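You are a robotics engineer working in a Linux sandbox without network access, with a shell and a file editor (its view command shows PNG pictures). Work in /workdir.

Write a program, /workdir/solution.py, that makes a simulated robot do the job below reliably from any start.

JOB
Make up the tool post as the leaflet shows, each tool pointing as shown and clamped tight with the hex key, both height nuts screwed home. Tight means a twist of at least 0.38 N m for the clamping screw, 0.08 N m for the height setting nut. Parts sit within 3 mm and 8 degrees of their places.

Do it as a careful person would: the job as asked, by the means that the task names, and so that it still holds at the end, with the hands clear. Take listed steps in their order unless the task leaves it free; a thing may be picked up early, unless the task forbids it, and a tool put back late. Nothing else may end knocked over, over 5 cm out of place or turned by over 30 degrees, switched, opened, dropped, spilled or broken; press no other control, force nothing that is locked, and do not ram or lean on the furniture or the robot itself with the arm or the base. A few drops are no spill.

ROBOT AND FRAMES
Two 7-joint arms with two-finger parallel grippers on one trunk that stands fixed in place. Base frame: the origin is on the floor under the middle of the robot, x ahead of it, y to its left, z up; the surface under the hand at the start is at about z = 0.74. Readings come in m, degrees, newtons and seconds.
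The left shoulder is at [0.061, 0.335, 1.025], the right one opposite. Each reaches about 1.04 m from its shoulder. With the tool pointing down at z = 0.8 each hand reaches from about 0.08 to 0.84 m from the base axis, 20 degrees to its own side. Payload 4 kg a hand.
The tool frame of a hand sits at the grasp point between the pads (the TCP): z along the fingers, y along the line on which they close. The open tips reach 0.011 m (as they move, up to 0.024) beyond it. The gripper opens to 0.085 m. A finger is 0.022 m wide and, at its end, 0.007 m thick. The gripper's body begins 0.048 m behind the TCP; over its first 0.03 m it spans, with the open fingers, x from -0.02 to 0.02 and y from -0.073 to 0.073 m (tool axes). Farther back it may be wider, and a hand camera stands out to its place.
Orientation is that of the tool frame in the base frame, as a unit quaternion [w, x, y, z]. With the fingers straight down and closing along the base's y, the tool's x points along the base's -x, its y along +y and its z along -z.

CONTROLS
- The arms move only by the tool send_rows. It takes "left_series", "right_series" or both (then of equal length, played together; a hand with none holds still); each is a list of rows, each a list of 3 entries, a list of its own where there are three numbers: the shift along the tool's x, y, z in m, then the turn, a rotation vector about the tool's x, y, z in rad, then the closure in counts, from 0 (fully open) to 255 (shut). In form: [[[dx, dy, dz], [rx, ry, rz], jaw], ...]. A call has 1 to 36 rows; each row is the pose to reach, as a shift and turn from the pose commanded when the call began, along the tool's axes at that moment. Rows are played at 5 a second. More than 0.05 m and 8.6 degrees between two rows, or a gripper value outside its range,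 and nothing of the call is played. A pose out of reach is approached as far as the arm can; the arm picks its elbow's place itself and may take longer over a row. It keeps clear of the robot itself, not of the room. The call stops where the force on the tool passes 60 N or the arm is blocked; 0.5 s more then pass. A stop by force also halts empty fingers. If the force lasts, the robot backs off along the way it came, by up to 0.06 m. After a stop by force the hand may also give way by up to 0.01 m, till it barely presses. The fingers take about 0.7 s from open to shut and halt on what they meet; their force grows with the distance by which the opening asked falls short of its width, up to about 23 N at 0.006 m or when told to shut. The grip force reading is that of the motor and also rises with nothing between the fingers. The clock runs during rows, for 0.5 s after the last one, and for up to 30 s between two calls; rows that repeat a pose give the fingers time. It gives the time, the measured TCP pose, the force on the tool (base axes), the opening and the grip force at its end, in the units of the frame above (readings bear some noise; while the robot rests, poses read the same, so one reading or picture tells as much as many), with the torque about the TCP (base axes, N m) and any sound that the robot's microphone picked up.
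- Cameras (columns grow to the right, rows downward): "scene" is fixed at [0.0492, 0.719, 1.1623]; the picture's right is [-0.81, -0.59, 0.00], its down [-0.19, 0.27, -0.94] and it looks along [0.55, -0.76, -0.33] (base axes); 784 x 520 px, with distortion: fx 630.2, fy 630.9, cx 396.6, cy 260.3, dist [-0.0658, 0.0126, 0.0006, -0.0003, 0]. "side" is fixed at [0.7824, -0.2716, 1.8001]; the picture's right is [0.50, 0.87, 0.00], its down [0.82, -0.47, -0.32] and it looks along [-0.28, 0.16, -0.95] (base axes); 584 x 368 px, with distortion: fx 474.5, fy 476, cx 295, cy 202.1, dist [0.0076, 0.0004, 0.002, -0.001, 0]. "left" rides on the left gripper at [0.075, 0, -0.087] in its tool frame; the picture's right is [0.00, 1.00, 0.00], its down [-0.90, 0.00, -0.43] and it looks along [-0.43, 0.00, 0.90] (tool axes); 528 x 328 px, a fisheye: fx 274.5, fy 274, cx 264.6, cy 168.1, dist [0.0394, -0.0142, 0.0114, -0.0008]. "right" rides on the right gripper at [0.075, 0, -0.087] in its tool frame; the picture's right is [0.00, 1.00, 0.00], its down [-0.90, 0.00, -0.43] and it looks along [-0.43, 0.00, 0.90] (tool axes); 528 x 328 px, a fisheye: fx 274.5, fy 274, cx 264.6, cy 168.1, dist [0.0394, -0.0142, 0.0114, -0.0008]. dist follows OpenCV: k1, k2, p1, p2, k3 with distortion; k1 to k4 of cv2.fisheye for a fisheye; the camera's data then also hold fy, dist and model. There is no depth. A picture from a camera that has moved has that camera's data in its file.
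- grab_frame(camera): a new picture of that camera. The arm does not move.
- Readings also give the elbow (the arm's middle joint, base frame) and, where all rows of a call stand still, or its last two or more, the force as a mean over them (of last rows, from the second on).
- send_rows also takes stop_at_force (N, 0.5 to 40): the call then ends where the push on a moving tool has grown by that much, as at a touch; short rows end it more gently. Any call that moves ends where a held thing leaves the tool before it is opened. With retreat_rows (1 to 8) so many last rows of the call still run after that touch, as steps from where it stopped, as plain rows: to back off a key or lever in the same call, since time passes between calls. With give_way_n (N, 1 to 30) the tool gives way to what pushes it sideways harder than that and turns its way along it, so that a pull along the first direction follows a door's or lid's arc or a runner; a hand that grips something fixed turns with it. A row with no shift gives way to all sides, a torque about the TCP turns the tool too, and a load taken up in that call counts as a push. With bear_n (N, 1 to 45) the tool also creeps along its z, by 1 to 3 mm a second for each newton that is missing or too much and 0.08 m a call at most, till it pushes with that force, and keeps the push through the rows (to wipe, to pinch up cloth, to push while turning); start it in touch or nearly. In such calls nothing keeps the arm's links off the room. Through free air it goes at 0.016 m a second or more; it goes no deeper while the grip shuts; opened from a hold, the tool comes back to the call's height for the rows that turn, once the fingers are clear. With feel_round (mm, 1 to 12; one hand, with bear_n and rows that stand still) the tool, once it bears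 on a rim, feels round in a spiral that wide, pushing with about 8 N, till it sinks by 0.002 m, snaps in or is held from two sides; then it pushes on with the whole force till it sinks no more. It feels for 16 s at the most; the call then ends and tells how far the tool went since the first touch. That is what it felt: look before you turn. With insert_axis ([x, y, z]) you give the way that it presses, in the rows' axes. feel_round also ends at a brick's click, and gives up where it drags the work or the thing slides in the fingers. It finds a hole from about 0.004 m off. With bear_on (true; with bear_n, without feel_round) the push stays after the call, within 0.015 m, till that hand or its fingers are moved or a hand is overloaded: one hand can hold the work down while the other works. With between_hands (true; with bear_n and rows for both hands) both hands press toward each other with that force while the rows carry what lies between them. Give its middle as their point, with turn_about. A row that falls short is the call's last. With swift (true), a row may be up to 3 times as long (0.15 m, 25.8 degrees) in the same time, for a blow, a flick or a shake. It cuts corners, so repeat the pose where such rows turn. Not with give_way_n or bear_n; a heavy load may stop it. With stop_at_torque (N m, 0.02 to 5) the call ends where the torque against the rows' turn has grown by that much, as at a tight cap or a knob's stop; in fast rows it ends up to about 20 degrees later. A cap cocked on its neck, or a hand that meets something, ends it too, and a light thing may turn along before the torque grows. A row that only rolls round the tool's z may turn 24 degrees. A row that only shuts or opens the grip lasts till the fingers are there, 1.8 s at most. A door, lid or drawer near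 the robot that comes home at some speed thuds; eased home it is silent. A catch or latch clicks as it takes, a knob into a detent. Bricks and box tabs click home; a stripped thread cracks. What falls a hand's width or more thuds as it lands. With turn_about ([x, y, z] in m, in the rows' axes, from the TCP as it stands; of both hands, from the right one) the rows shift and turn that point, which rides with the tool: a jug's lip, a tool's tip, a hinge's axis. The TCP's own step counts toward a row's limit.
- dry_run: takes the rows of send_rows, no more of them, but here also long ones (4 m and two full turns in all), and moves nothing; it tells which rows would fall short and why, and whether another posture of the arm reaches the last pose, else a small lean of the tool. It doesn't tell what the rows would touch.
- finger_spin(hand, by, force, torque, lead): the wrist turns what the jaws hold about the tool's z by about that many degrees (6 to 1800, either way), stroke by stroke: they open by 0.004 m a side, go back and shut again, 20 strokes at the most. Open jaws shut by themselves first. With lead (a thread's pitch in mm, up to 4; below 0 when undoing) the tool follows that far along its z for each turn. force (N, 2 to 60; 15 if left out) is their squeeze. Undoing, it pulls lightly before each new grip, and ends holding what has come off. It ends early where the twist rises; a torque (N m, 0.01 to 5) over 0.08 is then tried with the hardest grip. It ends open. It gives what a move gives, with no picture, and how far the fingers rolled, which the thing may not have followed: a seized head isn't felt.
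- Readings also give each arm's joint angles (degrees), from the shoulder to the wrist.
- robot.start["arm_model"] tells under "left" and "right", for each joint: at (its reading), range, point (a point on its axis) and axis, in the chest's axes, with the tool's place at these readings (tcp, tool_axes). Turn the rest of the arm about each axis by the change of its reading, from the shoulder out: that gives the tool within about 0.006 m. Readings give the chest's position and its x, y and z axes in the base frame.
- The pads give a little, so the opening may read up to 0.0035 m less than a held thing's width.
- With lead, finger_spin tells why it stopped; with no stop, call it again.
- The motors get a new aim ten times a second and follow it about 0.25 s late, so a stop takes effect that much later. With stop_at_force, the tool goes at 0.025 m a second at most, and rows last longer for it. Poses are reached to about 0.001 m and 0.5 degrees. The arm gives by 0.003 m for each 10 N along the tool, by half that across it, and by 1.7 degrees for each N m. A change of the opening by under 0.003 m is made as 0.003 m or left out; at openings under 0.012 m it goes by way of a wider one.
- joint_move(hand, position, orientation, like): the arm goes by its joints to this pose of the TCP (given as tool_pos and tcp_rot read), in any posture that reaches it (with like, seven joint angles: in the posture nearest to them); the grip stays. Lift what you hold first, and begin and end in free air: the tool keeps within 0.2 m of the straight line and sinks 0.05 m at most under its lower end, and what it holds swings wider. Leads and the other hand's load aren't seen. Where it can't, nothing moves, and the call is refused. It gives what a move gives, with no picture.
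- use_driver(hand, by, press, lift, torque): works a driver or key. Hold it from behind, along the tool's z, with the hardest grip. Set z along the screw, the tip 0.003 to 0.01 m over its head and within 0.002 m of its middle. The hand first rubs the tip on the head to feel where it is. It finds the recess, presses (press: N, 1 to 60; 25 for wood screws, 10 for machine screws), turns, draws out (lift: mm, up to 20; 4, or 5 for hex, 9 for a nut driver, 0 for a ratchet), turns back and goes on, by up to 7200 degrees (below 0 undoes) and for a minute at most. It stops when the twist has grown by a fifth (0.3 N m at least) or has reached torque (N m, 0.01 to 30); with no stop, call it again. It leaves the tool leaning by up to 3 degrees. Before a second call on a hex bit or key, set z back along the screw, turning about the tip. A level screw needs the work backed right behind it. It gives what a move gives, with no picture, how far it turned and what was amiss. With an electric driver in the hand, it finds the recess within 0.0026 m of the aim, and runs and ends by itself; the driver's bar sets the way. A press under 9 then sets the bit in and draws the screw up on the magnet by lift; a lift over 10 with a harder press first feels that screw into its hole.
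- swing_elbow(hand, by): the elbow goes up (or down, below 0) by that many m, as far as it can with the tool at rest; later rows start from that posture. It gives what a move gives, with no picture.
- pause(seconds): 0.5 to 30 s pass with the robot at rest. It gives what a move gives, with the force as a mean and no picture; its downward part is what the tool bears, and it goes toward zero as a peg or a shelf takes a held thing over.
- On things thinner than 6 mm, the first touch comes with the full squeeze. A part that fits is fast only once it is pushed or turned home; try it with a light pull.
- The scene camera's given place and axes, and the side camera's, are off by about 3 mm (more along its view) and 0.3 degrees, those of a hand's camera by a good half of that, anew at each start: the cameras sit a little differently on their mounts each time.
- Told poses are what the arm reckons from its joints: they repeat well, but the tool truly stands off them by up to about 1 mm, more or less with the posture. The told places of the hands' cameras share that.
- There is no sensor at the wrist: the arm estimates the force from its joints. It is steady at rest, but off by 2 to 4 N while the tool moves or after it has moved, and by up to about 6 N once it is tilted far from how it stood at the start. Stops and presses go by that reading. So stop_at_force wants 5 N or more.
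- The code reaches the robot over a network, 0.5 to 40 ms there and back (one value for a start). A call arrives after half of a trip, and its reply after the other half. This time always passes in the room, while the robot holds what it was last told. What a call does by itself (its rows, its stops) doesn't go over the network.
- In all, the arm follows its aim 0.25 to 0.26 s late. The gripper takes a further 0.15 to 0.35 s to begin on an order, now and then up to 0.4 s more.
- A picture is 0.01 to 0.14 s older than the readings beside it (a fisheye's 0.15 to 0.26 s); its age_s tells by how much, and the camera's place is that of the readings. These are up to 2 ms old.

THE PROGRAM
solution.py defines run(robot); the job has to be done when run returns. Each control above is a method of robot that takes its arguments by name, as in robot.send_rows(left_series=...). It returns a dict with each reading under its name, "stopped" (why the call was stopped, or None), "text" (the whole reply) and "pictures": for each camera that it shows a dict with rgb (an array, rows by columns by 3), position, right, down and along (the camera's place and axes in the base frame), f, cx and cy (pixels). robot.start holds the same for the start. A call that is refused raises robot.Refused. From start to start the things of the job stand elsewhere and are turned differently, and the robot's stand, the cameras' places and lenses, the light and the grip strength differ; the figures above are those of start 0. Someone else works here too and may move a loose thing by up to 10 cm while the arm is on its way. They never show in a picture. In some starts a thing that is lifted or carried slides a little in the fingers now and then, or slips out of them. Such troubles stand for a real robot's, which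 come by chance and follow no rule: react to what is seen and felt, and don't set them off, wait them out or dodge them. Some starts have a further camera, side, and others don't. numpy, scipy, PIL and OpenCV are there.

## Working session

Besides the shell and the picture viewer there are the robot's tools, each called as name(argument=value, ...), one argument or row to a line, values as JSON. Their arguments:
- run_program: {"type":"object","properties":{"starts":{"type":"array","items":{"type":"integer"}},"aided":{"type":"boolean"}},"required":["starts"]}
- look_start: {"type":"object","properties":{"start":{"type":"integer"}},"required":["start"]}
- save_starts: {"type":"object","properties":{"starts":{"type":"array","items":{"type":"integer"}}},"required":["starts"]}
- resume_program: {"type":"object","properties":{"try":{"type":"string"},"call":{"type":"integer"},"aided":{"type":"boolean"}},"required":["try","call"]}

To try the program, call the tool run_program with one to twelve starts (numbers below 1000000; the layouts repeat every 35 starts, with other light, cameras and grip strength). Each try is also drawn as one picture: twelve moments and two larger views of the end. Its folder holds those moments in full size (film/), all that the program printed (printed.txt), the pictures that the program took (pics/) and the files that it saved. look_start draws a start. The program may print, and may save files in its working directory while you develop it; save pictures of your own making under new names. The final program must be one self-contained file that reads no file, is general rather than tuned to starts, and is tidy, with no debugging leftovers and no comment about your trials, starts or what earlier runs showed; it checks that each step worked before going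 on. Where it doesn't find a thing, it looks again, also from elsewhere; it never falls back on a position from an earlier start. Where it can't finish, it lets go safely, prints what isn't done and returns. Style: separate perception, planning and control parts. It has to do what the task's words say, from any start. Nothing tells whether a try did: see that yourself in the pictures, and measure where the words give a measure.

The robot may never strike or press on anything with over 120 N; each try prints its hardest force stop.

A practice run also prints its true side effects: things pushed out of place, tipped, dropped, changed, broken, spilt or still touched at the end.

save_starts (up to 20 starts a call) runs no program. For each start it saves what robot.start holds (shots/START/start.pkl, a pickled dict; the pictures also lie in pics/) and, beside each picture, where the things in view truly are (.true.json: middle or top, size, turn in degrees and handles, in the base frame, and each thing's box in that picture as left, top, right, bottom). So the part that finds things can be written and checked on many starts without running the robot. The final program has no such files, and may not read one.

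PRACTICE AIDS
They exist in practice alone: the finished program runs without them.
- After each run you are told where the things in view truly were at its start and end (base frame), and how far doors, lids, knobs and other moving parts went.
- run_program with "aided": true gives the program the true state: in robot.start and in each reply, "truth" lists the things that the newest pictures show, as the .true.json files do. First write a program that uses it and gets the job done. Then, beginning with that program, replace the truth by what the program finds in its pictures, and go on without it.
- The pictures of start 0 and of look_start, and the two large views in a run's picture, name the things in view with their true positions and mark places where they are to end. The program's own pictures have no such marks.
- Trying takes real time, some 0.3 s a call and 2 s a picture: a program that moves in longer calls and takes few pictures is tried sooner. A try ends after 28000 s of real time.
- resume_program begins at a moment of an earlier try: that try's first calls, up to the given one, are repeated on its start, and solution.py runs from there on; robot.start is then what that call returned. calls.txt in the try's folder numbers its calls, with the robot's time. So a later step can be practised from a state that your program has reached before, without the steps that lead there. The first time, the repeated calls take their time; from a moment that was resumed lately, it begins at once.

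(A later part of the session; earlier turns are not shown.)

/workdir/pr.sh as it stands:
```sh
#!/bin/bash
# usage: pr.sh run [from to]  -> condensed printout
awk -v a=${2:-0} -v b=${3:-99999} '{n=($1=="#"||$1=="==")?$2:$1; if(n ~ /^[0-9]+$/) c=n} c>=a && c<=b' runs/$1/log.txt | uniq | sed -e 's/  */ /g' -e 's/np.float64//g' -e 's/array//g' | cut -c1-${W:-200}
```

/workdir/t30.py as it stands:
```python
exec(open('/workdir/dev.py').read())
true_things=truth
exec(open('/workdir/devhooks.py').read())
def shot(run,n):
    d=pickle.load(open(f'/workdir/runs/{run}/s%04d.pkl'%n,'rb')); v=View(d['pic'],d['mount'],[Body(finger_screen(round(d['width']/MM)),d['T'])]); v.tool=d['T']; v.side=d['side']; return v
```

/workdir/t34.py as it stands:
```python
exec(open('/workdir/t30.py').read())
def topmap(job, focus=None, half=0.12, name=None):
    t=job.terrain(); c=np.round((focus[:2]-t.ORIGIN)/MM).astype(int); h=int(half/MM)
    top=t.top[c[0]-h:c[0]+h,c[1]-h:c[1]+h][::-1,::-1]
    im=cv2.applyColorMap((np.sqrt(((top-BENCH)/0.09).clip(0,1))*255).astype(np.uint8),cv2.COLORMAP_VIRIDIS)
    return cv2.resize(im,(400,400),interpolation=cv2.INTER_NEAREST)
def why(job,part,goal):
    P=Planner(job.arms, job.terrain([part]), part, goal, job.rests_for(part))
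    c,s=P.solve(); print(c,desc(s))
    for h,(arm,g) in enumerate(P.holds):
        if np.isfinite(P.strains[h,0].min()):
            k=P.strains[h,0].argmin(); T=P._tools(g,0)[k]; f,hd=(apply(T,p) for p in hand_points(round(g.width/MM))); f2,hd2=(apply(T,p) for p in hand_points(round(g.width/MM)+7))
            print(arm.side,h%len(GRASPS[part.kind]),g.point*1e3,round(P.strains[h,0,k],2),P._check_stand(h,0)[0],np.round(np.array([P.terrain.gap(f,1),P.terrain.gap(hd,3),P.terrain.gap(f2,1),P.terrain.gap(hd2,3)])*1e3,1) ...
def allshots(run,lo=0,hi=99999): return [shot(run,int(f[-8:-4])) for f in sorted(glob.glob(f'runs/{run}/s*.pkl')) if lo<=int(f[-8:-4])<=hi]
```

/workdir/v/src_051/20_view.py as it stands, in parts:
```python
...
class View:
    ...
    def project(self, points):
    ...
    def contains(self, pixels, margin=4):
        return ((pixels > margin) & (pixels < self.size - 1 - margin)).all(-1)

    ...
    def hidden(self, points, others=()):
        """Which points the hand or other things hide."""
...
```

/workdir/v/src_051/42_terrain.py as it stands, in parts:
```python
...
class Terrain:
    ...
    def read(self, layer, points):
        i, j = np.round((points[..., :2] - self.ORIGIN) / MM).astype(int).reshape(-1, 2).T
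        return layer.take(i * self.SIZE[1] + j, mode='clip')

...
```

View /workdir/v/a.png

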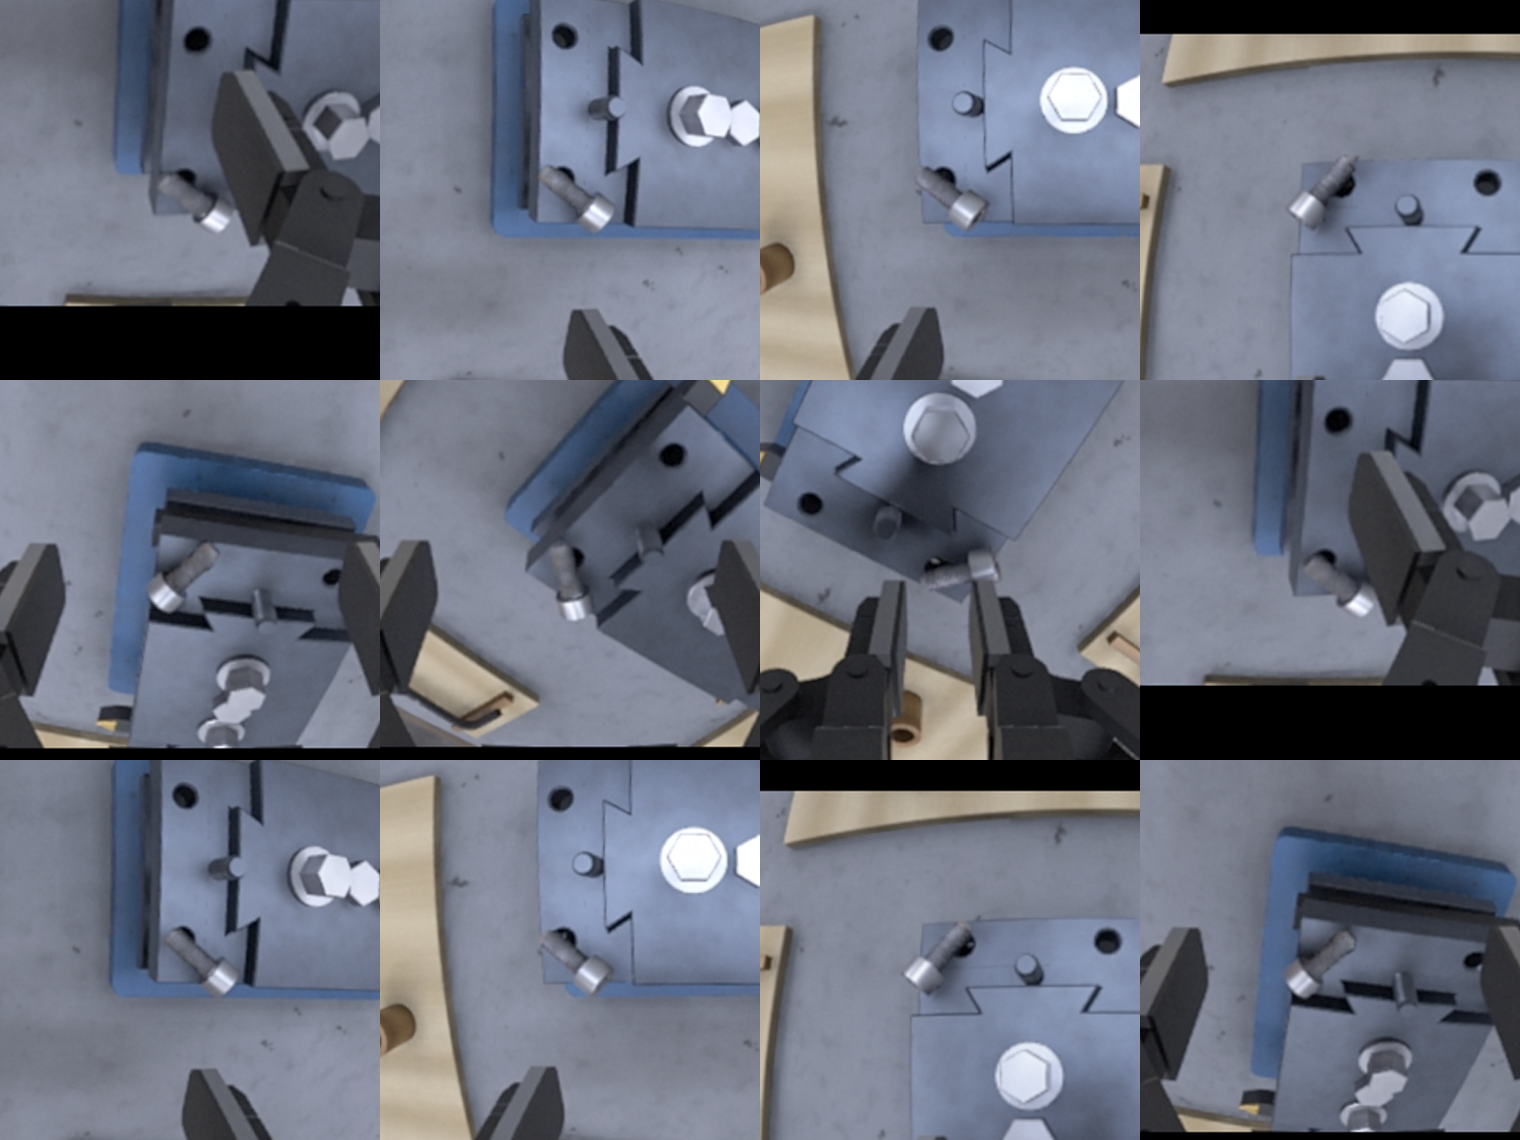

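```bash
cd /workdir && cat devhooks.py; cat dev.py | head -40; cat src/20_view.py | sed -n 1,130p
```

```text
import pickle, time, os, re
np.set_printoptions(precision=2, suppress=True, linewidth=200)
_call = Arm.call
import builtins
LOG = None
def print(*a, **k):
    global LOG
    if 'dev.py' in __import__('sys').argv[0] or __import__('os').getcwd() == '/workdir': return builtins.print(*a, **k)
    LOG = LOG or open('log.txt', 'w')
    k['flush'] = True; builtins.print(*a, **k, file=LOG)
    if isinstance(a[0], str) and not a[0].startswith((' ', '==')): builtins.print(CALLS[0], *[str(v)[:150] for v in a], flush=True)
def verdict(job):
    if job.world.home is None or 'truth' not in job.robot.start: return
    seen = {}
    for arm in job.arms:
        try: views = job.close_views(arm, job.world.block.middle, 1, 0.26)
        except Trouble: continue
        for v in views:
            for t in v.truth or []: seen[t['name'], tuple(np.round(t['centre'], 2))] = t
    job.let_be()
    block = [t for t in seen.values() if 'block' in t['name']]
    spindles = [t for t in seen.values() if 'spindle' in t['name'] and abs(t['centre'][2] - 0.81) < 0.01]
    B = job.world.block.T
    if block: B = pose([*block[0]['centre'][:2], BENCH], B[:3, :3])
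    elif len(spindles) == 2: B = pose([*np.mean([t['centre'][:2] for t in spindles], 0), BENCH], B[:3, :3])
    out = []
    for seat in SEATS[2:]:
        c = apply(B @ seat.T, seat.kind.shape.corners); c = (c.min(0) + c.max(0)) / 2
        ts = [t for t in seen.values() if seat.kind.name in t['name'] and ('holder' in t['name']) == (seat.kind is HOLDERS) and 'board' not in t['name']]
        t = min(ts, key=lambda t: np.linalg.norm(t['centre'] - c), default=None)
        if t is None: out.append(seat.name[4:] + ' unseen'); continue
        d = (t['centre'] - c) @ B[:3, :3] / MM
        turn = 0 if seat.kind.round else min(abs(wrap(t['yaw'] - heading((B @ T)[:3, 0]) - {TOOLS: 90}.get(seat.kind, 0))) for T in seat.poses) if seat.kind is not SPINDLES else abs((t['yaw'] - heading(B[:3, 0])) % 60 - 30)
        if np.linalg.norm(d) > 2.2 or turn > 5 or t['tilt'] > 3: out.append('%s %s turn %d tilt %d' % (seat.name[4:], np.round(d, 1), turn, t['tilt']))
    print('VERDICT', 'fine' if not out else out, 'wall', round(time.time() - T0))
SHOTS = []
CALLS = [0]
T0 = time.time()
def look(self, name=''):
    r = self.robot.grab_frame(camera=self.side); pic = r['pictures'][self.side]
    CALLS[0] += 1
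    pickle.dump({'pic': pic, 'side': self.side, 'T': self.T, 'width': self.width, 'name': name, 'mount': self.mount}, open('s%04d.pkl' % CALLS[0], 'wb'))
    v = self.view(pic); v.number = CALLS[0]; v.truth = r.get('truth')
    return v
def call(self, control, **a):
    CALLS[0] += 1
    try:
        return _call(self, control, **a)
    except Trouble as e:
        if 'refused' in str(e): CALLS[0] -= 1
        raise
    finally:
        r = self.readings
        ex = [l for l in r['text'].split('\n') if l and not l.startswith(('left_', 'right_', 'chest', 't:')) and 'joints allow' not in l]
        ex = [l.split('; the commanded')[0].replace('the force on the tool changed by as much as was asked', 'force') for l in ex]
        if ex: print('  #', CALLS[0], r.get('t'), control, ex, self.force)
Arm.look, Arm.call = look, call
GLOBALS = {'block': BLOCK, 'rest': REST, 'leaflet': LEAFLET, 'L': BOARDS[1], 'R': BOARDS[-1], **{'shape ' + k.name: k.shape for k in KINDS}, **{'kind ' + k.name: k for k in KINDS},
           **{s.name: s for s in SEATS}, **{f'grasp {k.name} {i}': g for k in KINDS for i, g in enumerate(GRASPS[k])}}
CLASSES = {c.__name__: c for c in (Job, Arm, World, Body, Part, Reach, Grasp)}
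def save(job, name, step=None):
    ids = {id(v): k for k, v in GLOBALS.items()}; ids[id(job.robot)] = 'robot'; ids.update({id(c): 'class ' + n for n, c in CLASSES.items()}); ids[id(job.arms[0].readings)] = 'readings'
    class P(pickle.Pickler):
        def persistent_id(self, o): return 'view' if isinstance(o, View) else ids.get(id(o))
    with open(name + '.state', 'wb') as f: P(f).dump((job, CALLS[0], step, {k: v for k, v in job.arms[0].readings.items() if k not in ('pictures', 'truth')}))
def restore(robot, path):
    readings = {}
    class U(pickle.Unpickler):
        def persistent_load(self, k): return {'robot': robot, 'view': None, 'readings': readings}[k] if k in ('robot', 'view', 'readings') else CLASSES[k[6:]] if k.startswith('class ') else GLOBALS[k]
    job, CALLS[0], step, old = U(open('/workdir/runs/' + path + '.state', 'rb')).load()
    readings.update(old)
    if robot: readings.update(robot.start)
    for p in job.world.parts: p.views = []
    job.step = step
    for a in job.arms: a.stand = pose([0.42, a.sign * 0.52, 1.05], rot(Z, a.sign * 130) @ DOWN)
    if not hasattr(job.world, 'key_home'): job.world.key_home = getattr(job, 'key_home', None); job.key_used = job.world.key_home is not None
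    return job
def resume(robot, path, last=None):
    job = restore(robot, path)
    names = [n for n, _ in job.steps()]
    if last:
        steps = job.steps()[:names.index(last) + 1]; job.steps = lambda: steps
    job.carry_out(names.index(job.step))
    if not last: verdict(job)
def show(view, bodies, name, half=None, size=400):
    uv = view.project(apply(bodies[0].T, bodies[0].shape.corners)); c = (uv.min(0) + uv.max(0)) / 2; h = half or max((uv.max(0) - uv.min(0)).max() / 2 * 1.5, 30)
    s = size / 2 / h; M = np.array([[s, 0, size / 2 - s * c[0]], [0, s, size / 2 - s * c[1]]])
    im = cv2.warpAffine(view.rgb[:, :, ::-1].copy(), M, (size, size), flags=cv2.INTER_CUBIC); im = (255 * (im / 255.) ** 0.7).astype(np.uint8)
    for b in bodies[:1] + [b for b in bodies[1:] if np.linalg.norm(b.middle - bodies[0].middle) < 0.12]:
        t = Trace(b, view, 2, [o for o in bodies if o is not b])
        for p, k in zip(t.pixels, t.match()): cv2.circle(im, tuple(np.round((s * (p - c) + size / 2) * 16).astype(int).tolist()), 14, (0, int(255 * k), int(255 * (1 - k))), -1, cv2.LINE_AA, 4)
    cv2.putText(im, '%d %s' % (CALLS[0], name), (3, 14), 0, 0.5, (0, 255, 255), 1)
    cv2.imwrite('o%04d_%s.jpg' % (CALLS[0], name.replace(' ', '_')), im)
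def desc(steps): return ' | '.join('%s %s g%d tilt%d'%(s.action,s.arm.side[0],[k for k in GRASPS.values() if s.grasp in k][0].index(s.grasp),angle((s.T@s.grasp.T)[:3,2],-Z))+(' @%s'%np.round(s.T[:3,3],2) if s.action in('put','pass') else '') for s in steps)
def note(name, *values, view=None, bodies=(), steps=None, job=None):
    if job:
        drift(job)
        print('==', CALLS[0], *values, 't', job.arms[0].readings['t'], 'wall', round(time.time() - T0), 'cpu', round(time.process_time()), flush=True)
        steps = vars(job).pop('steps', None)
        if values[0] in dict(job.steps()): save(job, 'c%04d' % CALLS[0], values[0])
        if steps: job.steps = steps
        return
    if view is not None and getattr(view, 'truth', None) and name != 'block':
        b = bodies[0]; c = apply(b.T, b.shape.corners); c = (c.min(0) + c.max(0)) / 2
        ts = [t for t in view.truth if {'ends': 'tool'}.get(b.shape.name, b.shape.name) in t['name'] and ('holder' in t['name']) == (b.shape.name == 'holder') and 'board' not in t['name']]
        if ts:
            t = min(ts, key=lambda t: np.linalg.norm(t['centre'] - c))
            values = (*values, 'TRUE', (t['centre'] - c) / MM, 'yaw', t['yaw'], round(heading(b.T[:3, 0])), 'tilt', t['tilt'], round(angle(b.T[:3, 2], Z), 1))
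    print('  ', CALLS[0], name, *[round(float(v), 2) if isinstance(v, (float, np.floating)) else v for v in values], desc(steps) if steps else '', flush=True)
    if view is not None: show(view, bodies, name)
def truth(arm, name, radius=0.12):
    r = arm.robot.grab_frame(camera=arm.side); CALLS[0] += 1
    for t in r.get('truth') or []:
        if name in t['name'] and np.linalg.norm(np.array(t['centre'][:2]) - arm.T[:2, 3]) < radius: print('   truth', t['name'], t['centre'], t['yaw'], t['tilt'])
def nearest(w, kind, xy):
    return min((p for p in w.parts if p.kind is kind), key=lambda p: np.linalg.norm(p.middle[:2] - xy))
def rel(crew, T): return (inverse(crew.world.block.T) @ T)[:3, 3] / MM
def at(crew, x, y, z, yaw=0): return crew.world.block.T @ pose(np.array([x, y, z]) * MM, rot(Z, yaw))
DRIFT = {}
def drift(job, label=''):
    if job.world.home is None or 'truth' not in job.robot.start: return
    seen = job.robot.grab_frame(camera='scene').get('truth') or []; CALLS[0] += 1
    block = [t for t in seen if 'block' in t['name']]
    if not block: return
    B = pose([*block[0]['centre'][:2], BENCH], job.world.block.T[:3, :3]); out = []
    now = {'block': np.r_[(B - job.world.home)[:3, 3] / MM, block[0]['yaw']]}
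    for part in job.world.parts:
        seat = part.seat
        if not seat: continue
        c = apply(B @ seat.T, seat.kind.shape.corners); c = (c.min(0) + c.max(0)) / 2
        ts = [t for t in seen if seat.kind.name in t['name'] and ('holder' in t['name']) == (seat.kind is HOLDERS) and 'board' not in t['name']]
        t = min(ts, key=lambda t: np.linalg.norm(t['centre'] - c), default=None)
        if t is None or np.linalg.norm(t['centre'] - c) > 0.03: continue
        turn = 0 if seat.kind.round else (t['yaw'] - block[0]['yaw'] + 30) % 60 - 30 if seat.kind is SPINDLES else (t['yaw'] - block[0]['yaw'] + 45) % 90 - 45
        now[seat.name[4:]] = np.r_[(t['centre'] - c) @ B[:3, :3] / MM, turn]
        if k not in DRIFT or abs(v - DRIFT[k])[:3].max() > 0.7 or abs(v - DRIFT[k])[3] > 1.5:
            DRIFT[k] = v; out.append('%s %s' % (k, np.round(v, 1)))
    if out: print('  ', CALLS[0], 'DRIFT', label, '; '.join(out))
FORCE = False
import pickle,sys,glob,json,time,inspect
from mont import mont
for f in sorted(glob.glob('/workdir/src/[0-9]*.py')): exec(compile(open(f).read(),f,'exec'))
np.set_printoptions(precision=4,suppress=True,linewidth=160)
def q2R(q): return Rotation.from_quat([q[1], q[2], q[3], q[0]]).as_matrix()
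def V(f,mount=np.eye(4)): return View(pickle.load(open(f,'rb'))['pic'],mount)
def rect(v,o,ex,ey,xr,yr,ppm=6,gamma=0.6,grid=10):
    xs=np.arange(xr[0]*ppm,xr[1]*ppm)/ppm; ys=np.arange(yr[1]*ppm,yr[0]*ppm,-1)/ppm
    P=np.array(o)+xs[None,:,None]*1e-3*np.array(ex)+ys[:,None,None]*1e-3*np.array(ey)
    uv=v.project(P).astype(np.float32)
    im=cv2.remap(v.rgb[:,:,::-1].copy(),uv[...,0],uv[...,1],cv2.INTER_CUBIC)
    im=(255*(im/255.)**gamma).astype(np.uint8); g=im.copy()
    for x in range(-300,300,grid):
        if xr[0]<=x<xr[1]:
            c=int((x-xr[0])*ppm); g[:,c]=(0,0,255) if x==0 else (0,255,0); cv2.putText(im,str(x),(c+1,im.shape[0]-3),0,0.35,(0,0,255),1)
        if yr[0]<x<=yr[1]:
            c=int((yr[1]-x)*ppm); g[c]=(0,0,255) if x==0 else (0,255,0); cv2.putText(im,str(x),(1,c-2),0,0.35,(0,0,255),1)
    return cv2.addWeighted(im,0.75,g,0.25,0)
def overlay(v,bodies,size=400,focus=None,gamma=0.7,pad=1.25,half=None):
    focus=bodies[0] if focus is None else focus
    uv=v.project(apply(focus.T,focus.shape.corners)); c=(uv.min(0)+uv.max(0))/2; h=half or max((uv.max(0)-uv.min(0)).max()/2*pad,20)
    s=size/2/h; M=np.array([[s,0,size/2-s*c[0]],[0,s,size/2-s*c[1]]])
    im=cv2.warpAffine(v.rgb[:,:,::-1].copy(),M,(size,size),flags=cv2.INTER_CUBIC); im=(255*(im/255.)**gamma).astype(np.uint8)
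    for b in bodies:
        t=Trace(b,v,2,[o for o in bodies if o is not b]); m=t.match()
        for p,k in zip(t.pixels,m): cv2.circle(im,tuple(np.round((s*(p-c)+size/2)*16).astype(int).tolist()),16,(0,int(255*k),int(255*(1-k))),-1,cv2.LINE_AA,4)
    return im
def truth(i):
    T={}
    for f in glob.glob(f'/workdir/shots/{i%35}/pics/*.true.json'):
        for t in json.load(open(f))['things']: T[(t['name'],tuple(t['centre']))]=t
    return list(T.values())
# ======================================================================================================
# Perception
# ======================================================================================================

class Body:
    """A shape at a pose."""

    def __init__(self, shape, T):
        self.shape, self.T = shape, T

    @property
    def middle(self):
        return apply(self.T, self.shape.middle)

    def depth(self, points):
        return self.shape.depth(apply(inverse(self.T), points))

    def hides(self, points, eye):
        back = inverse(self.T)
        return self.shape.hides(apply(back, points), apply(back, eye))


class View:
    """One picture with its camera. `mount` corrects the told pose of the camera, in the camera's own frame."""

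    def __init__(self, picture, mount=np.eye(4), screens=()):
        self.rgb = np.asarray(picture['rgb'])
        self.size = np.array(self.rgb.shape[1::-1])
        self.told = pose(picture['position'], frame(picture['along'], picture['down']))
        self.T = self.told @ mount
        self.focal = np.array([picture['f'], picture.get('fy', picture['f'])], float)
        self.centre = np.array([picture['cx'], picture['cy']], float)
        self.dist = np.array(picture.get('dist', np.zeros(5)), float)
        self.fisheye = picture.get('model') == 'fisheye'
        self.screens = list(screens)
        self.fresh = np.ones(self.rgb.shape[:2], np.uint8)       # 0 where an edge belongs to something known
        self.smooth = cv2.GaussianBlur(self.rgb.astype(np.float32), (0, 0), 0.7)
        grain = np.linalg.norm(np.diff(self.smooth, axis=1), axis=2) / np.sqrt(self.smooth[:, 1:].mean(2) + 20)
        self.faint = max(2.0 * float(np.median(grain)), 0.2)     # the contrast at which an edge counts half

    @property
    def eye(self):
        return self.T[:3, 3]

    def project(self, points):
        c = (np.asarray(points, float) - self.eye) @ self.T[:3, :3]
        k = self.dist
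        if self.fisheye:
            r = np.hypot(c[..., 0], c[..., 1]) + 1e-12
            t = np.minimum(np.arctan2(r, c[..., 2]), 1.5)
            t2 = t * t
            xy = c[..., :2] * (t * (1 + t2 * (k[0] + t2 * (k[1] + t2 * (k[2] + t2 * k[3])))) / r)[..., None]
        else:
            depth = np.maximum(c[..., 2], 1e-3)
            x, y = np.clip(c[..., 0] / depth, -1.3, 1.3), np.clip(c[..., 1] / depth, -1.3, 1.3)
            r2 = x * x + y * y
            g = 1 + r2 * (k[0] + r2 * (k[1] + r2 * k[4]))
            xy = np.stack([x * g + 2 * k[2] * x * y + k[3] * (r2 + 2 * x * x),
                           y * g + k[2] * (r2 + 2 * y * y) + 2 * k[3] * x * y], -1)
        return xy * self.focal + self.centre

    def linearise(self, points):
        """Pixels of the points, and their change with a move of the points (... x 2 x 3)."""
        pixels = self.project(points)
        moved = self.project(np.asarray(points)[..., None, :] + 1e-5 * np.eye(3))
        return pixels, np.swapaxes(moved - pixels[..., None, :], -1, -2) / 1e-5

    def contains(self, pixels, margin=4):
        return ((pixels > margin) & (pixels < self.size - 1 - margin)).all(-1)

    def tint(self):
        """Brightness and warmth of each pixel, as logarithms, with the grey bench at zero."""
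        logs = np.log(self.smooth + 5)
        tint = np.dstack([logs.mean(2), logs[..., 0] - logs[..., 2]])
        upper = tint[:int(0.65 * len(tint)):3, ::3].reshape(-1, 2)
        upper = upper[upper[:, 0] > np.median(upper[:, 0]) - 0.6]
        return tint - np.median(upper[abs(upper[:, 1] - np.percentile(upper[:, 1], 30)) < 0.12], 0).astype(np.float32)

    def warm_spots(self):
        """By how much small spots are warmer than what lies round them."""
        return cv2.dilate(cv2.morphologyEx(self.tint[..., 1], cv2.MORPH_TOPHAT, np.ones((17, 17))), np.ones((2, 2)))

    def sample(self, image, pixels):
        p = np.asarray(pixels, np.float32)
        return cv2.remap(image, p[..., 0], p[..., 1], cv2.INTER_LINEAR, borderMode=cv2.BORDER_REPLICATE)

    def discount(self, bodies, areas=(), tops=()):
        """Mark known bodies and areas, given by their corners, as telling nothing new.

        Of flat slabs, and of the shapes whose `tops` are to be searched, only the edges are marked.
        """
        self.fresh[:] = 1
        rims = [(corners, True) for corners in areas]
        for body in bodies:
            if body.shape in tops:
                for pixel in Trace(body, self, 1).pixels.round().astype(int).tolist():
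                    cv2.circle(self.fresh, pixel, 3, 0, -1)
                continue
            slab = body.shape in SLABS
            if slab:
                corners = apply(body.T, body.shape.solids[0].corners)
                rims += [(corners[face], False) for face in ([0, 2, 6, 4], [1, 3, 7, 5])]
            if body.shape is not REST and self.contains(self.project(body.middle), -150):
                for solid in body.shape.solids[slab:]:
                    outline = cv2.convexHull(self.project(apply(body.T, solid.corners)).astype(np.float32), returnPoints=False)
                    rims.append((apply(body.T, solid.corners[outline[:, 0]]), True))
        for corners, filled in rims:
            rim = np.linspace(corners, np.roll(corners, -1, 0), 40, axis=1).reshape(-1, 3)
            pixels = [np.round(self.project(rim) * 16).astype(np.int32)]
            cv2.polylines(self.fresh, pixels, True, 0, 4, shift=4)
            if filled:
                cv2.fillPoly(self.fresh, pixels, 0, shift=4)

    def hidden(self, points, others=()):
        """Which points the hand or other things hide."""
        hidden, rays = np.zeros(len(points), bool), unit(points - self.eye)
        for body in [*self.screens, *others]:
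            near = np.flatnonzero(~hidden & (np.linalg.norm(np.cross(rays, body.middle - self.eye), axis=1) < body.shape.radius))
            for first in range(0, len(near), 5000):
                hidden[near[first:first + 5000]] = body.hides(points[near[first:first + 5000]], self.eye)
        return hidden


class Trace:
    """The visible edges of a body in one view, and the picture's edges found across each of their points."""

    def __init__(self, body, view, reach, others=()):
        points, tangents = body.shape.edges(apply(inverse(body.T), view.eye))
```

```bash
cd /workdir && W=170 ./pr.sh 051_start32 540 760 | head -70; W=170 ./pr.sh 051_start32 1040 1150 | head -40
```

```text
 554 gone key [425.31 -87.41 797.37] 
 554 found [('key', ([407.65, -68.53, 759.09]), (0.77))] {'screw': 1} 
 569 found on block [] 
fit the near right screw: no screw is to be seen
== 570 fit the near right screw 1 t 1370.3 wall 1567 cpu 241
 622 found [] {'screw': 1} 
 637 found on block [] 
fit the near right screw: no screw is to be seen
== 638 fit the near right screw 2 t 1446.0 wall 1637 cpu 253
 690 found [('screw', ([ 547.88, -402.05, 750.24]), (0.47))] {} 
 690 plan screw 1.74 pick r g9 tilt4 | place r g9 tilt66
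 697 inspect screw [ 0.25 -2.77 2.88] 0.47 TRUE [-0.13 0.73 -4.46] yaw -69.0 94 tilt 53 71.6 
 697 plan screw 2.39 pick r g9 tilt4 | place r g9 tilt66
 701 hover [0.75 0.56 0.23] 0.39 TRUE [-0.87 -0.1 -4.63] yaw -69.0 -40 tilt 53 71.2 
 703 took 12.8 13.0 27.6 0.64 
 705 slid? 0.53 0.58 
 705 gauge [-0.3 0.9 -0.08] [ 0.04 0.02 -0.17] 0.53 TRUE [-0.09 0.24 -4.26] yaw -66.0 -39 tilt 53 70.9 
 705 plan screw 0.01 place r g9 tilt66
 709 block [-0.53 -0.44 -0. ] 0.48 
 709 slid? 0.57 0.61 
 709 gauge [0.17 0.02 0.18] [-0.05 -0.2 0.18] 0.57 TRUE [1.17 2.86 0.88] yaw -107.0 -91 tilt 18 0.4 
 # 711 1548.7 send_rows ['stopped in row 4 (right hand): force'] [ 0.4 -1.3 4.5]
 711 insert [-25.99 -68.21 66.44] 7.94 
 # 712 1558.0 send_rows ['the right tool went since the first touch: [0.0031, -0.0051, -0.0087]', 'stopped in row 10 (right hand): it sank and bears again, or is held fro
 712 felt [-23.75 -71.14 59.13] 0.63 
 717 block [-0.28 0.37 0. ] 0.68 
 # 722 1576.4 finger_spin ['fingers rolled: 0.0', 'strokes: 0', 'stopped: the jaws are shut, and hold nothing'] [ 0.2 -0.6 -0.8]
 728 height -0.61 [-1.5 -4. 14.9] 
 730 DRIFT left holder [ 0. -0. 0.3 0. ]; right holder [0.1 1. 0.2 0. ]; left tool [ 2. -0.3 0.5 -1. ]; right tool [-0.9 -0.7 0.5 0. ]; far right screw [ 0.1 0.5 -0.2 0. 
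== 730 tighten the near left screw 0 t 1584.5 wall 1745 cpu 270
 738 inspect key [-0.09 0.08 -0.09] 0.8 TRUE [0.51 2.58 0.01] yaw -74.0 16 tilt 0 90.0 
 738 plan key 6.21 pick l g26 tilt0 | pass r g0 tilt46 @[ 0.39 -0. 0.96] | place r g0 tilt0
 744 hover [ 0.55 0.05 -0. ] 0.79 TRUE [-0.02 2.54 0.01] yaw -74.0 16 tilt 0 90.1 
 746 took 7.2 6.9 28.1 0.48 
 748 gauge [0.19 0.71 0.06] [ 0.44 -0.04 0.37] 0.73 TRUE [-0.07 2.63 -0.39] yaw -74.0 16 tilt 0 90.1 
 748 plan key 6.01 pass r g0 tilt46 @[ 0.39 -0. 0.96] | place r g0 tilt0
 756 slid? 0.64 0.64 
 756 gauge [-1.22 -0.31 0.21] [-0.31 0.05 -0.37] 0.64 TRUE [-0.36 -0.66 -0.02] yaw 0.0 102 tilt 47 101.6 
 760 took 6.1 6.0 [ 0.2 -1.1 3. ] [-2.2 -0.7 -1.2] 
 1040 wrench 22 0.67 [ 9.3 -4.7 8.5] 6.7 0.34 
 1041 wrench 24 1.06 [13.4 -4.2 7.5] 7.2 0.5 
 1042 ease 0.42 [ 8.4 -4. 9.2] 6.4 
 1043 ease 0.23 [ 5. -4.8 8.7] 6.1 
 1044 ease 0.12 [ 3.1 -5.8 9. ] 6.1 
 1053 standing [-0.52 -1.19 0.49] [-3.43 -4.5 -1.57] 0.56 TRUE [ 0.47 0.43 -2.44] yaw 103.0 82 tilt 92 85.5 
 1057 key grip 6.1 [2.9 0.2 3.2] 
 1062 DRIFT near left screw [-0.8 0.1 -0.1 0. ]; left holder [-0.7 -0. 0.3 0. ]; left tool [ 0.2 -0.3 0.5 0. ]; right tool [-0.1 -0.8 0.5 -1. ]; far left screw [-0.8 -0.2
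== 1062 tighten the near right screw 0 t 2090.7 wall 2216 cpu 323
 1062 plan key 0.01 place r g0 tilt0
 1068 block [-0.14 0.14 -0. ] 0.67 
tighten the near right screw: the screw is not to be seen
 1069 DRIFT far right screw [-0.6 -0.4 -0.2 0. ]
== 1069 tighten the near right screw 1 t 2098.8 wall 2227 cpu 324
 1069 plan key 0.01 place r g0 tilt0
 1075 block [ 0.22 -0.19 -0. ] 0.66 
tighten the near right screw: the screw is not to be seen
== 1076 tighten the near right screw 2 t 2108.0 wall 2238 cpu 325
 1076 plan key 6.2 pass l g26 tilt46 @[ 0.39 -0. 0.96] | place l g26 tilt0
 1083 gauge [ 0.63 -0.35 -0.19] [ 0.11 -1.17 0.14] 0.72 TRUE [-1.48 -1.3 -0.23] yaw 1.0 103 tilt 46 102.6 
 1087 took 7.2 6.9 [-2.5 0.3 -1.1] [ 0.3 -1.3 1.1] 
 1090 gauge [ 0.22 -0.18 0.06] [-0.42 -0.09 -0. ] 0.74 TRUE [-1.65 -1.36 0.16] yaw 1.0 103 tilt 46 102.7 
 1090 plan key 0.2 place l g26 tilt0
 1095 gauge [0.69 0.61 0. ] [0.63 0.41 0.06] 0.74 TRUE [-0.41 2.93 -1.01] yaw -73.0 16 tilt 1 89.6 
 1110 inspect key [-0.16 0.4 -0.02] 0.85 TRUE [0.67 2.19 0.03] yaw -74.0 16 tilt 0 90.0 
 1110 plan key 6.22 pick l g26 tilt0 | pass r g0 tilt46 @[ 0.39 -0. 0.96] | place r g0 tilt0
 1116 hover [ 0.25 -0.25 -0.06] 0.79 TRUE [0.45 2.46 0.09] yaw -74.0 16 tilt 0 90.0 
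 1118 took 7.2 6.9 27.7 0.31 
 1120 gauge [1.19 1.14 0.26] [ 0.48 -0.07 0.32] 0.73 TRUE [-0.19 1.92 0.15] yaw -74.0 16 tilt 1 90.2 
 1120 plan key 6.01 pass r g0 tilt46 @[ 0.39 -0. 0.96] | place r g0 tilt0
 1128 gauge [-1.44 -0.17 -0.32] [0.46 0.21 0.75] 0.65 TRUE [ 0.37 -0.43 -0.36] yaw 0.0 100 tilt 46 100.5 
 1132 took 6.1 6.0 [ 0. -2.4 2.6] [-2.9 -0.1 -0.7] 
 1135 gauge [-0.1 0.02 -0.25] [ 0.42 -0.3 0.13] 0.56 TRUE [0.56 0.52 0.43] yaw 0.0 100 tilt 44 100.8 
 1135 plan key 0.01 place r g0 tilt0
 1143 block [-0.23 0.29 -0. ] 0.66 
tighten the near right screw: the screw is not to be seen
== 1144 tighten the near right screw 3 t 2217.5 wall 2322 cpu 330
 1144 plan key 0.01 place r g0 tilt0
 1150 block [-0.09 -0.18 -0. ] 0.65 
tighten the near right screw: the screw is not to be seen
```

```bash
cd /workdir && W=170 ./pr.sh 051_start28 0 80 | head; W=170 ./pr.sh 051_start28 570 720 | head -40; python3 - <<'E'
exec(open('/workdir/t34.py').read())
ims=[]
for run,c,lo,hi in (('051_start28',[0.698,0.215,0.75],570,720),('051_start32',[0.547,-0.403,0.751],500,702)):
    c=np.array(c)
    vs=[v for v in allshots(run,lo,hi) if v.contains(v.project(c[None]),20)[0] and not v.hidden(c[None])[0]]
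    vs=sorted(vs,key=lambda v:np.linalg.norm(v.eye-c))[:8]
    for v in vs:
        half=0.035;uv=v.project(c[None])[0]; h=half*274/np.linalg.norm(v.eye-c); s=190/h
        im=cv2.warpAffine(v.rgb[:,:,::-1].copy(),np.array([[s,0,190-s*uv[0]],[0,s,190-s*uv[1]]]),(380,380),flags=cv2.INTER_CUBIC); im=(255*(im/255.)**0.75).astype(np.uint8)
        ims.append(im)
while len(ims)%4: ims.append(ims[0]*0)
cv2.imwrite('v/a.png',np.vstack([np.hstack(ims[i:i+4]) for i in range(0,len(ims),4)]))
E
```

```text
== 0 find the things 0 t 0.0 wall 0 cpu 1
 72 survey {'screw': 1} 3 [ 755.45 -119.41 739.46] 
 73 DRIFT block [ -0.4 -0.6 0.5 -90. ]
== 73 draw the block within reach 0 t 101.4 wall 302 cpu 52
 77 shoved [ 0.7 -0.4 0.3] [-53.1 -15.72 0.59] -47.5 
 # 570 1375.0 finger_spin ['fingers rolled: 900.0', 'strokes: 6'] [0.5 0.7 0.5]
 # 571 1429.8 finger_spin ['fingers rolled: 366.0', 'strokes: 6', 'stopped: it turns too hard, or the strokes slip, at about 0.38 N m'] [0.2 0.2 0.4]
 # 576 1436.6 send_rows ['stopped in row 7 (right hand): force'] [0.8 0.4 2. ]
 # 577 1438.0 send_rows ['stopped in row 2 (right hand): force'] [0.4 0.9 2.1]
 577 height 0.9 [0.4 0.9 2.1] 
 579 DRIFT near left screw [ 0.1 -0.8 -0.1 0. ]; far left screw [ 0.1 -0.1 -0.2 0. ]; left holder [0.2 0. 0.2 1. ]; right holder [ 0.8 -1. 0.2 1. ]; left tool [1.1 0.8 0.
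== 579 fit the near right screw 0 t 1438.9 wall 1387 cpu 107
 631 found [] {'screw': 1} 
 646 found on block [] 
fit the near right screw: no screw is to be seen
== 647 fit the near right screw 1 t 1518.8 wall 1456 cpu 118
 699 found [] {'screw': 1} 
 714 found on block [] 
fit the near right screw: no screw is to be seen
== 715 fit the near right screw 2 t 1608.5 wall 1525 cpu 131
```

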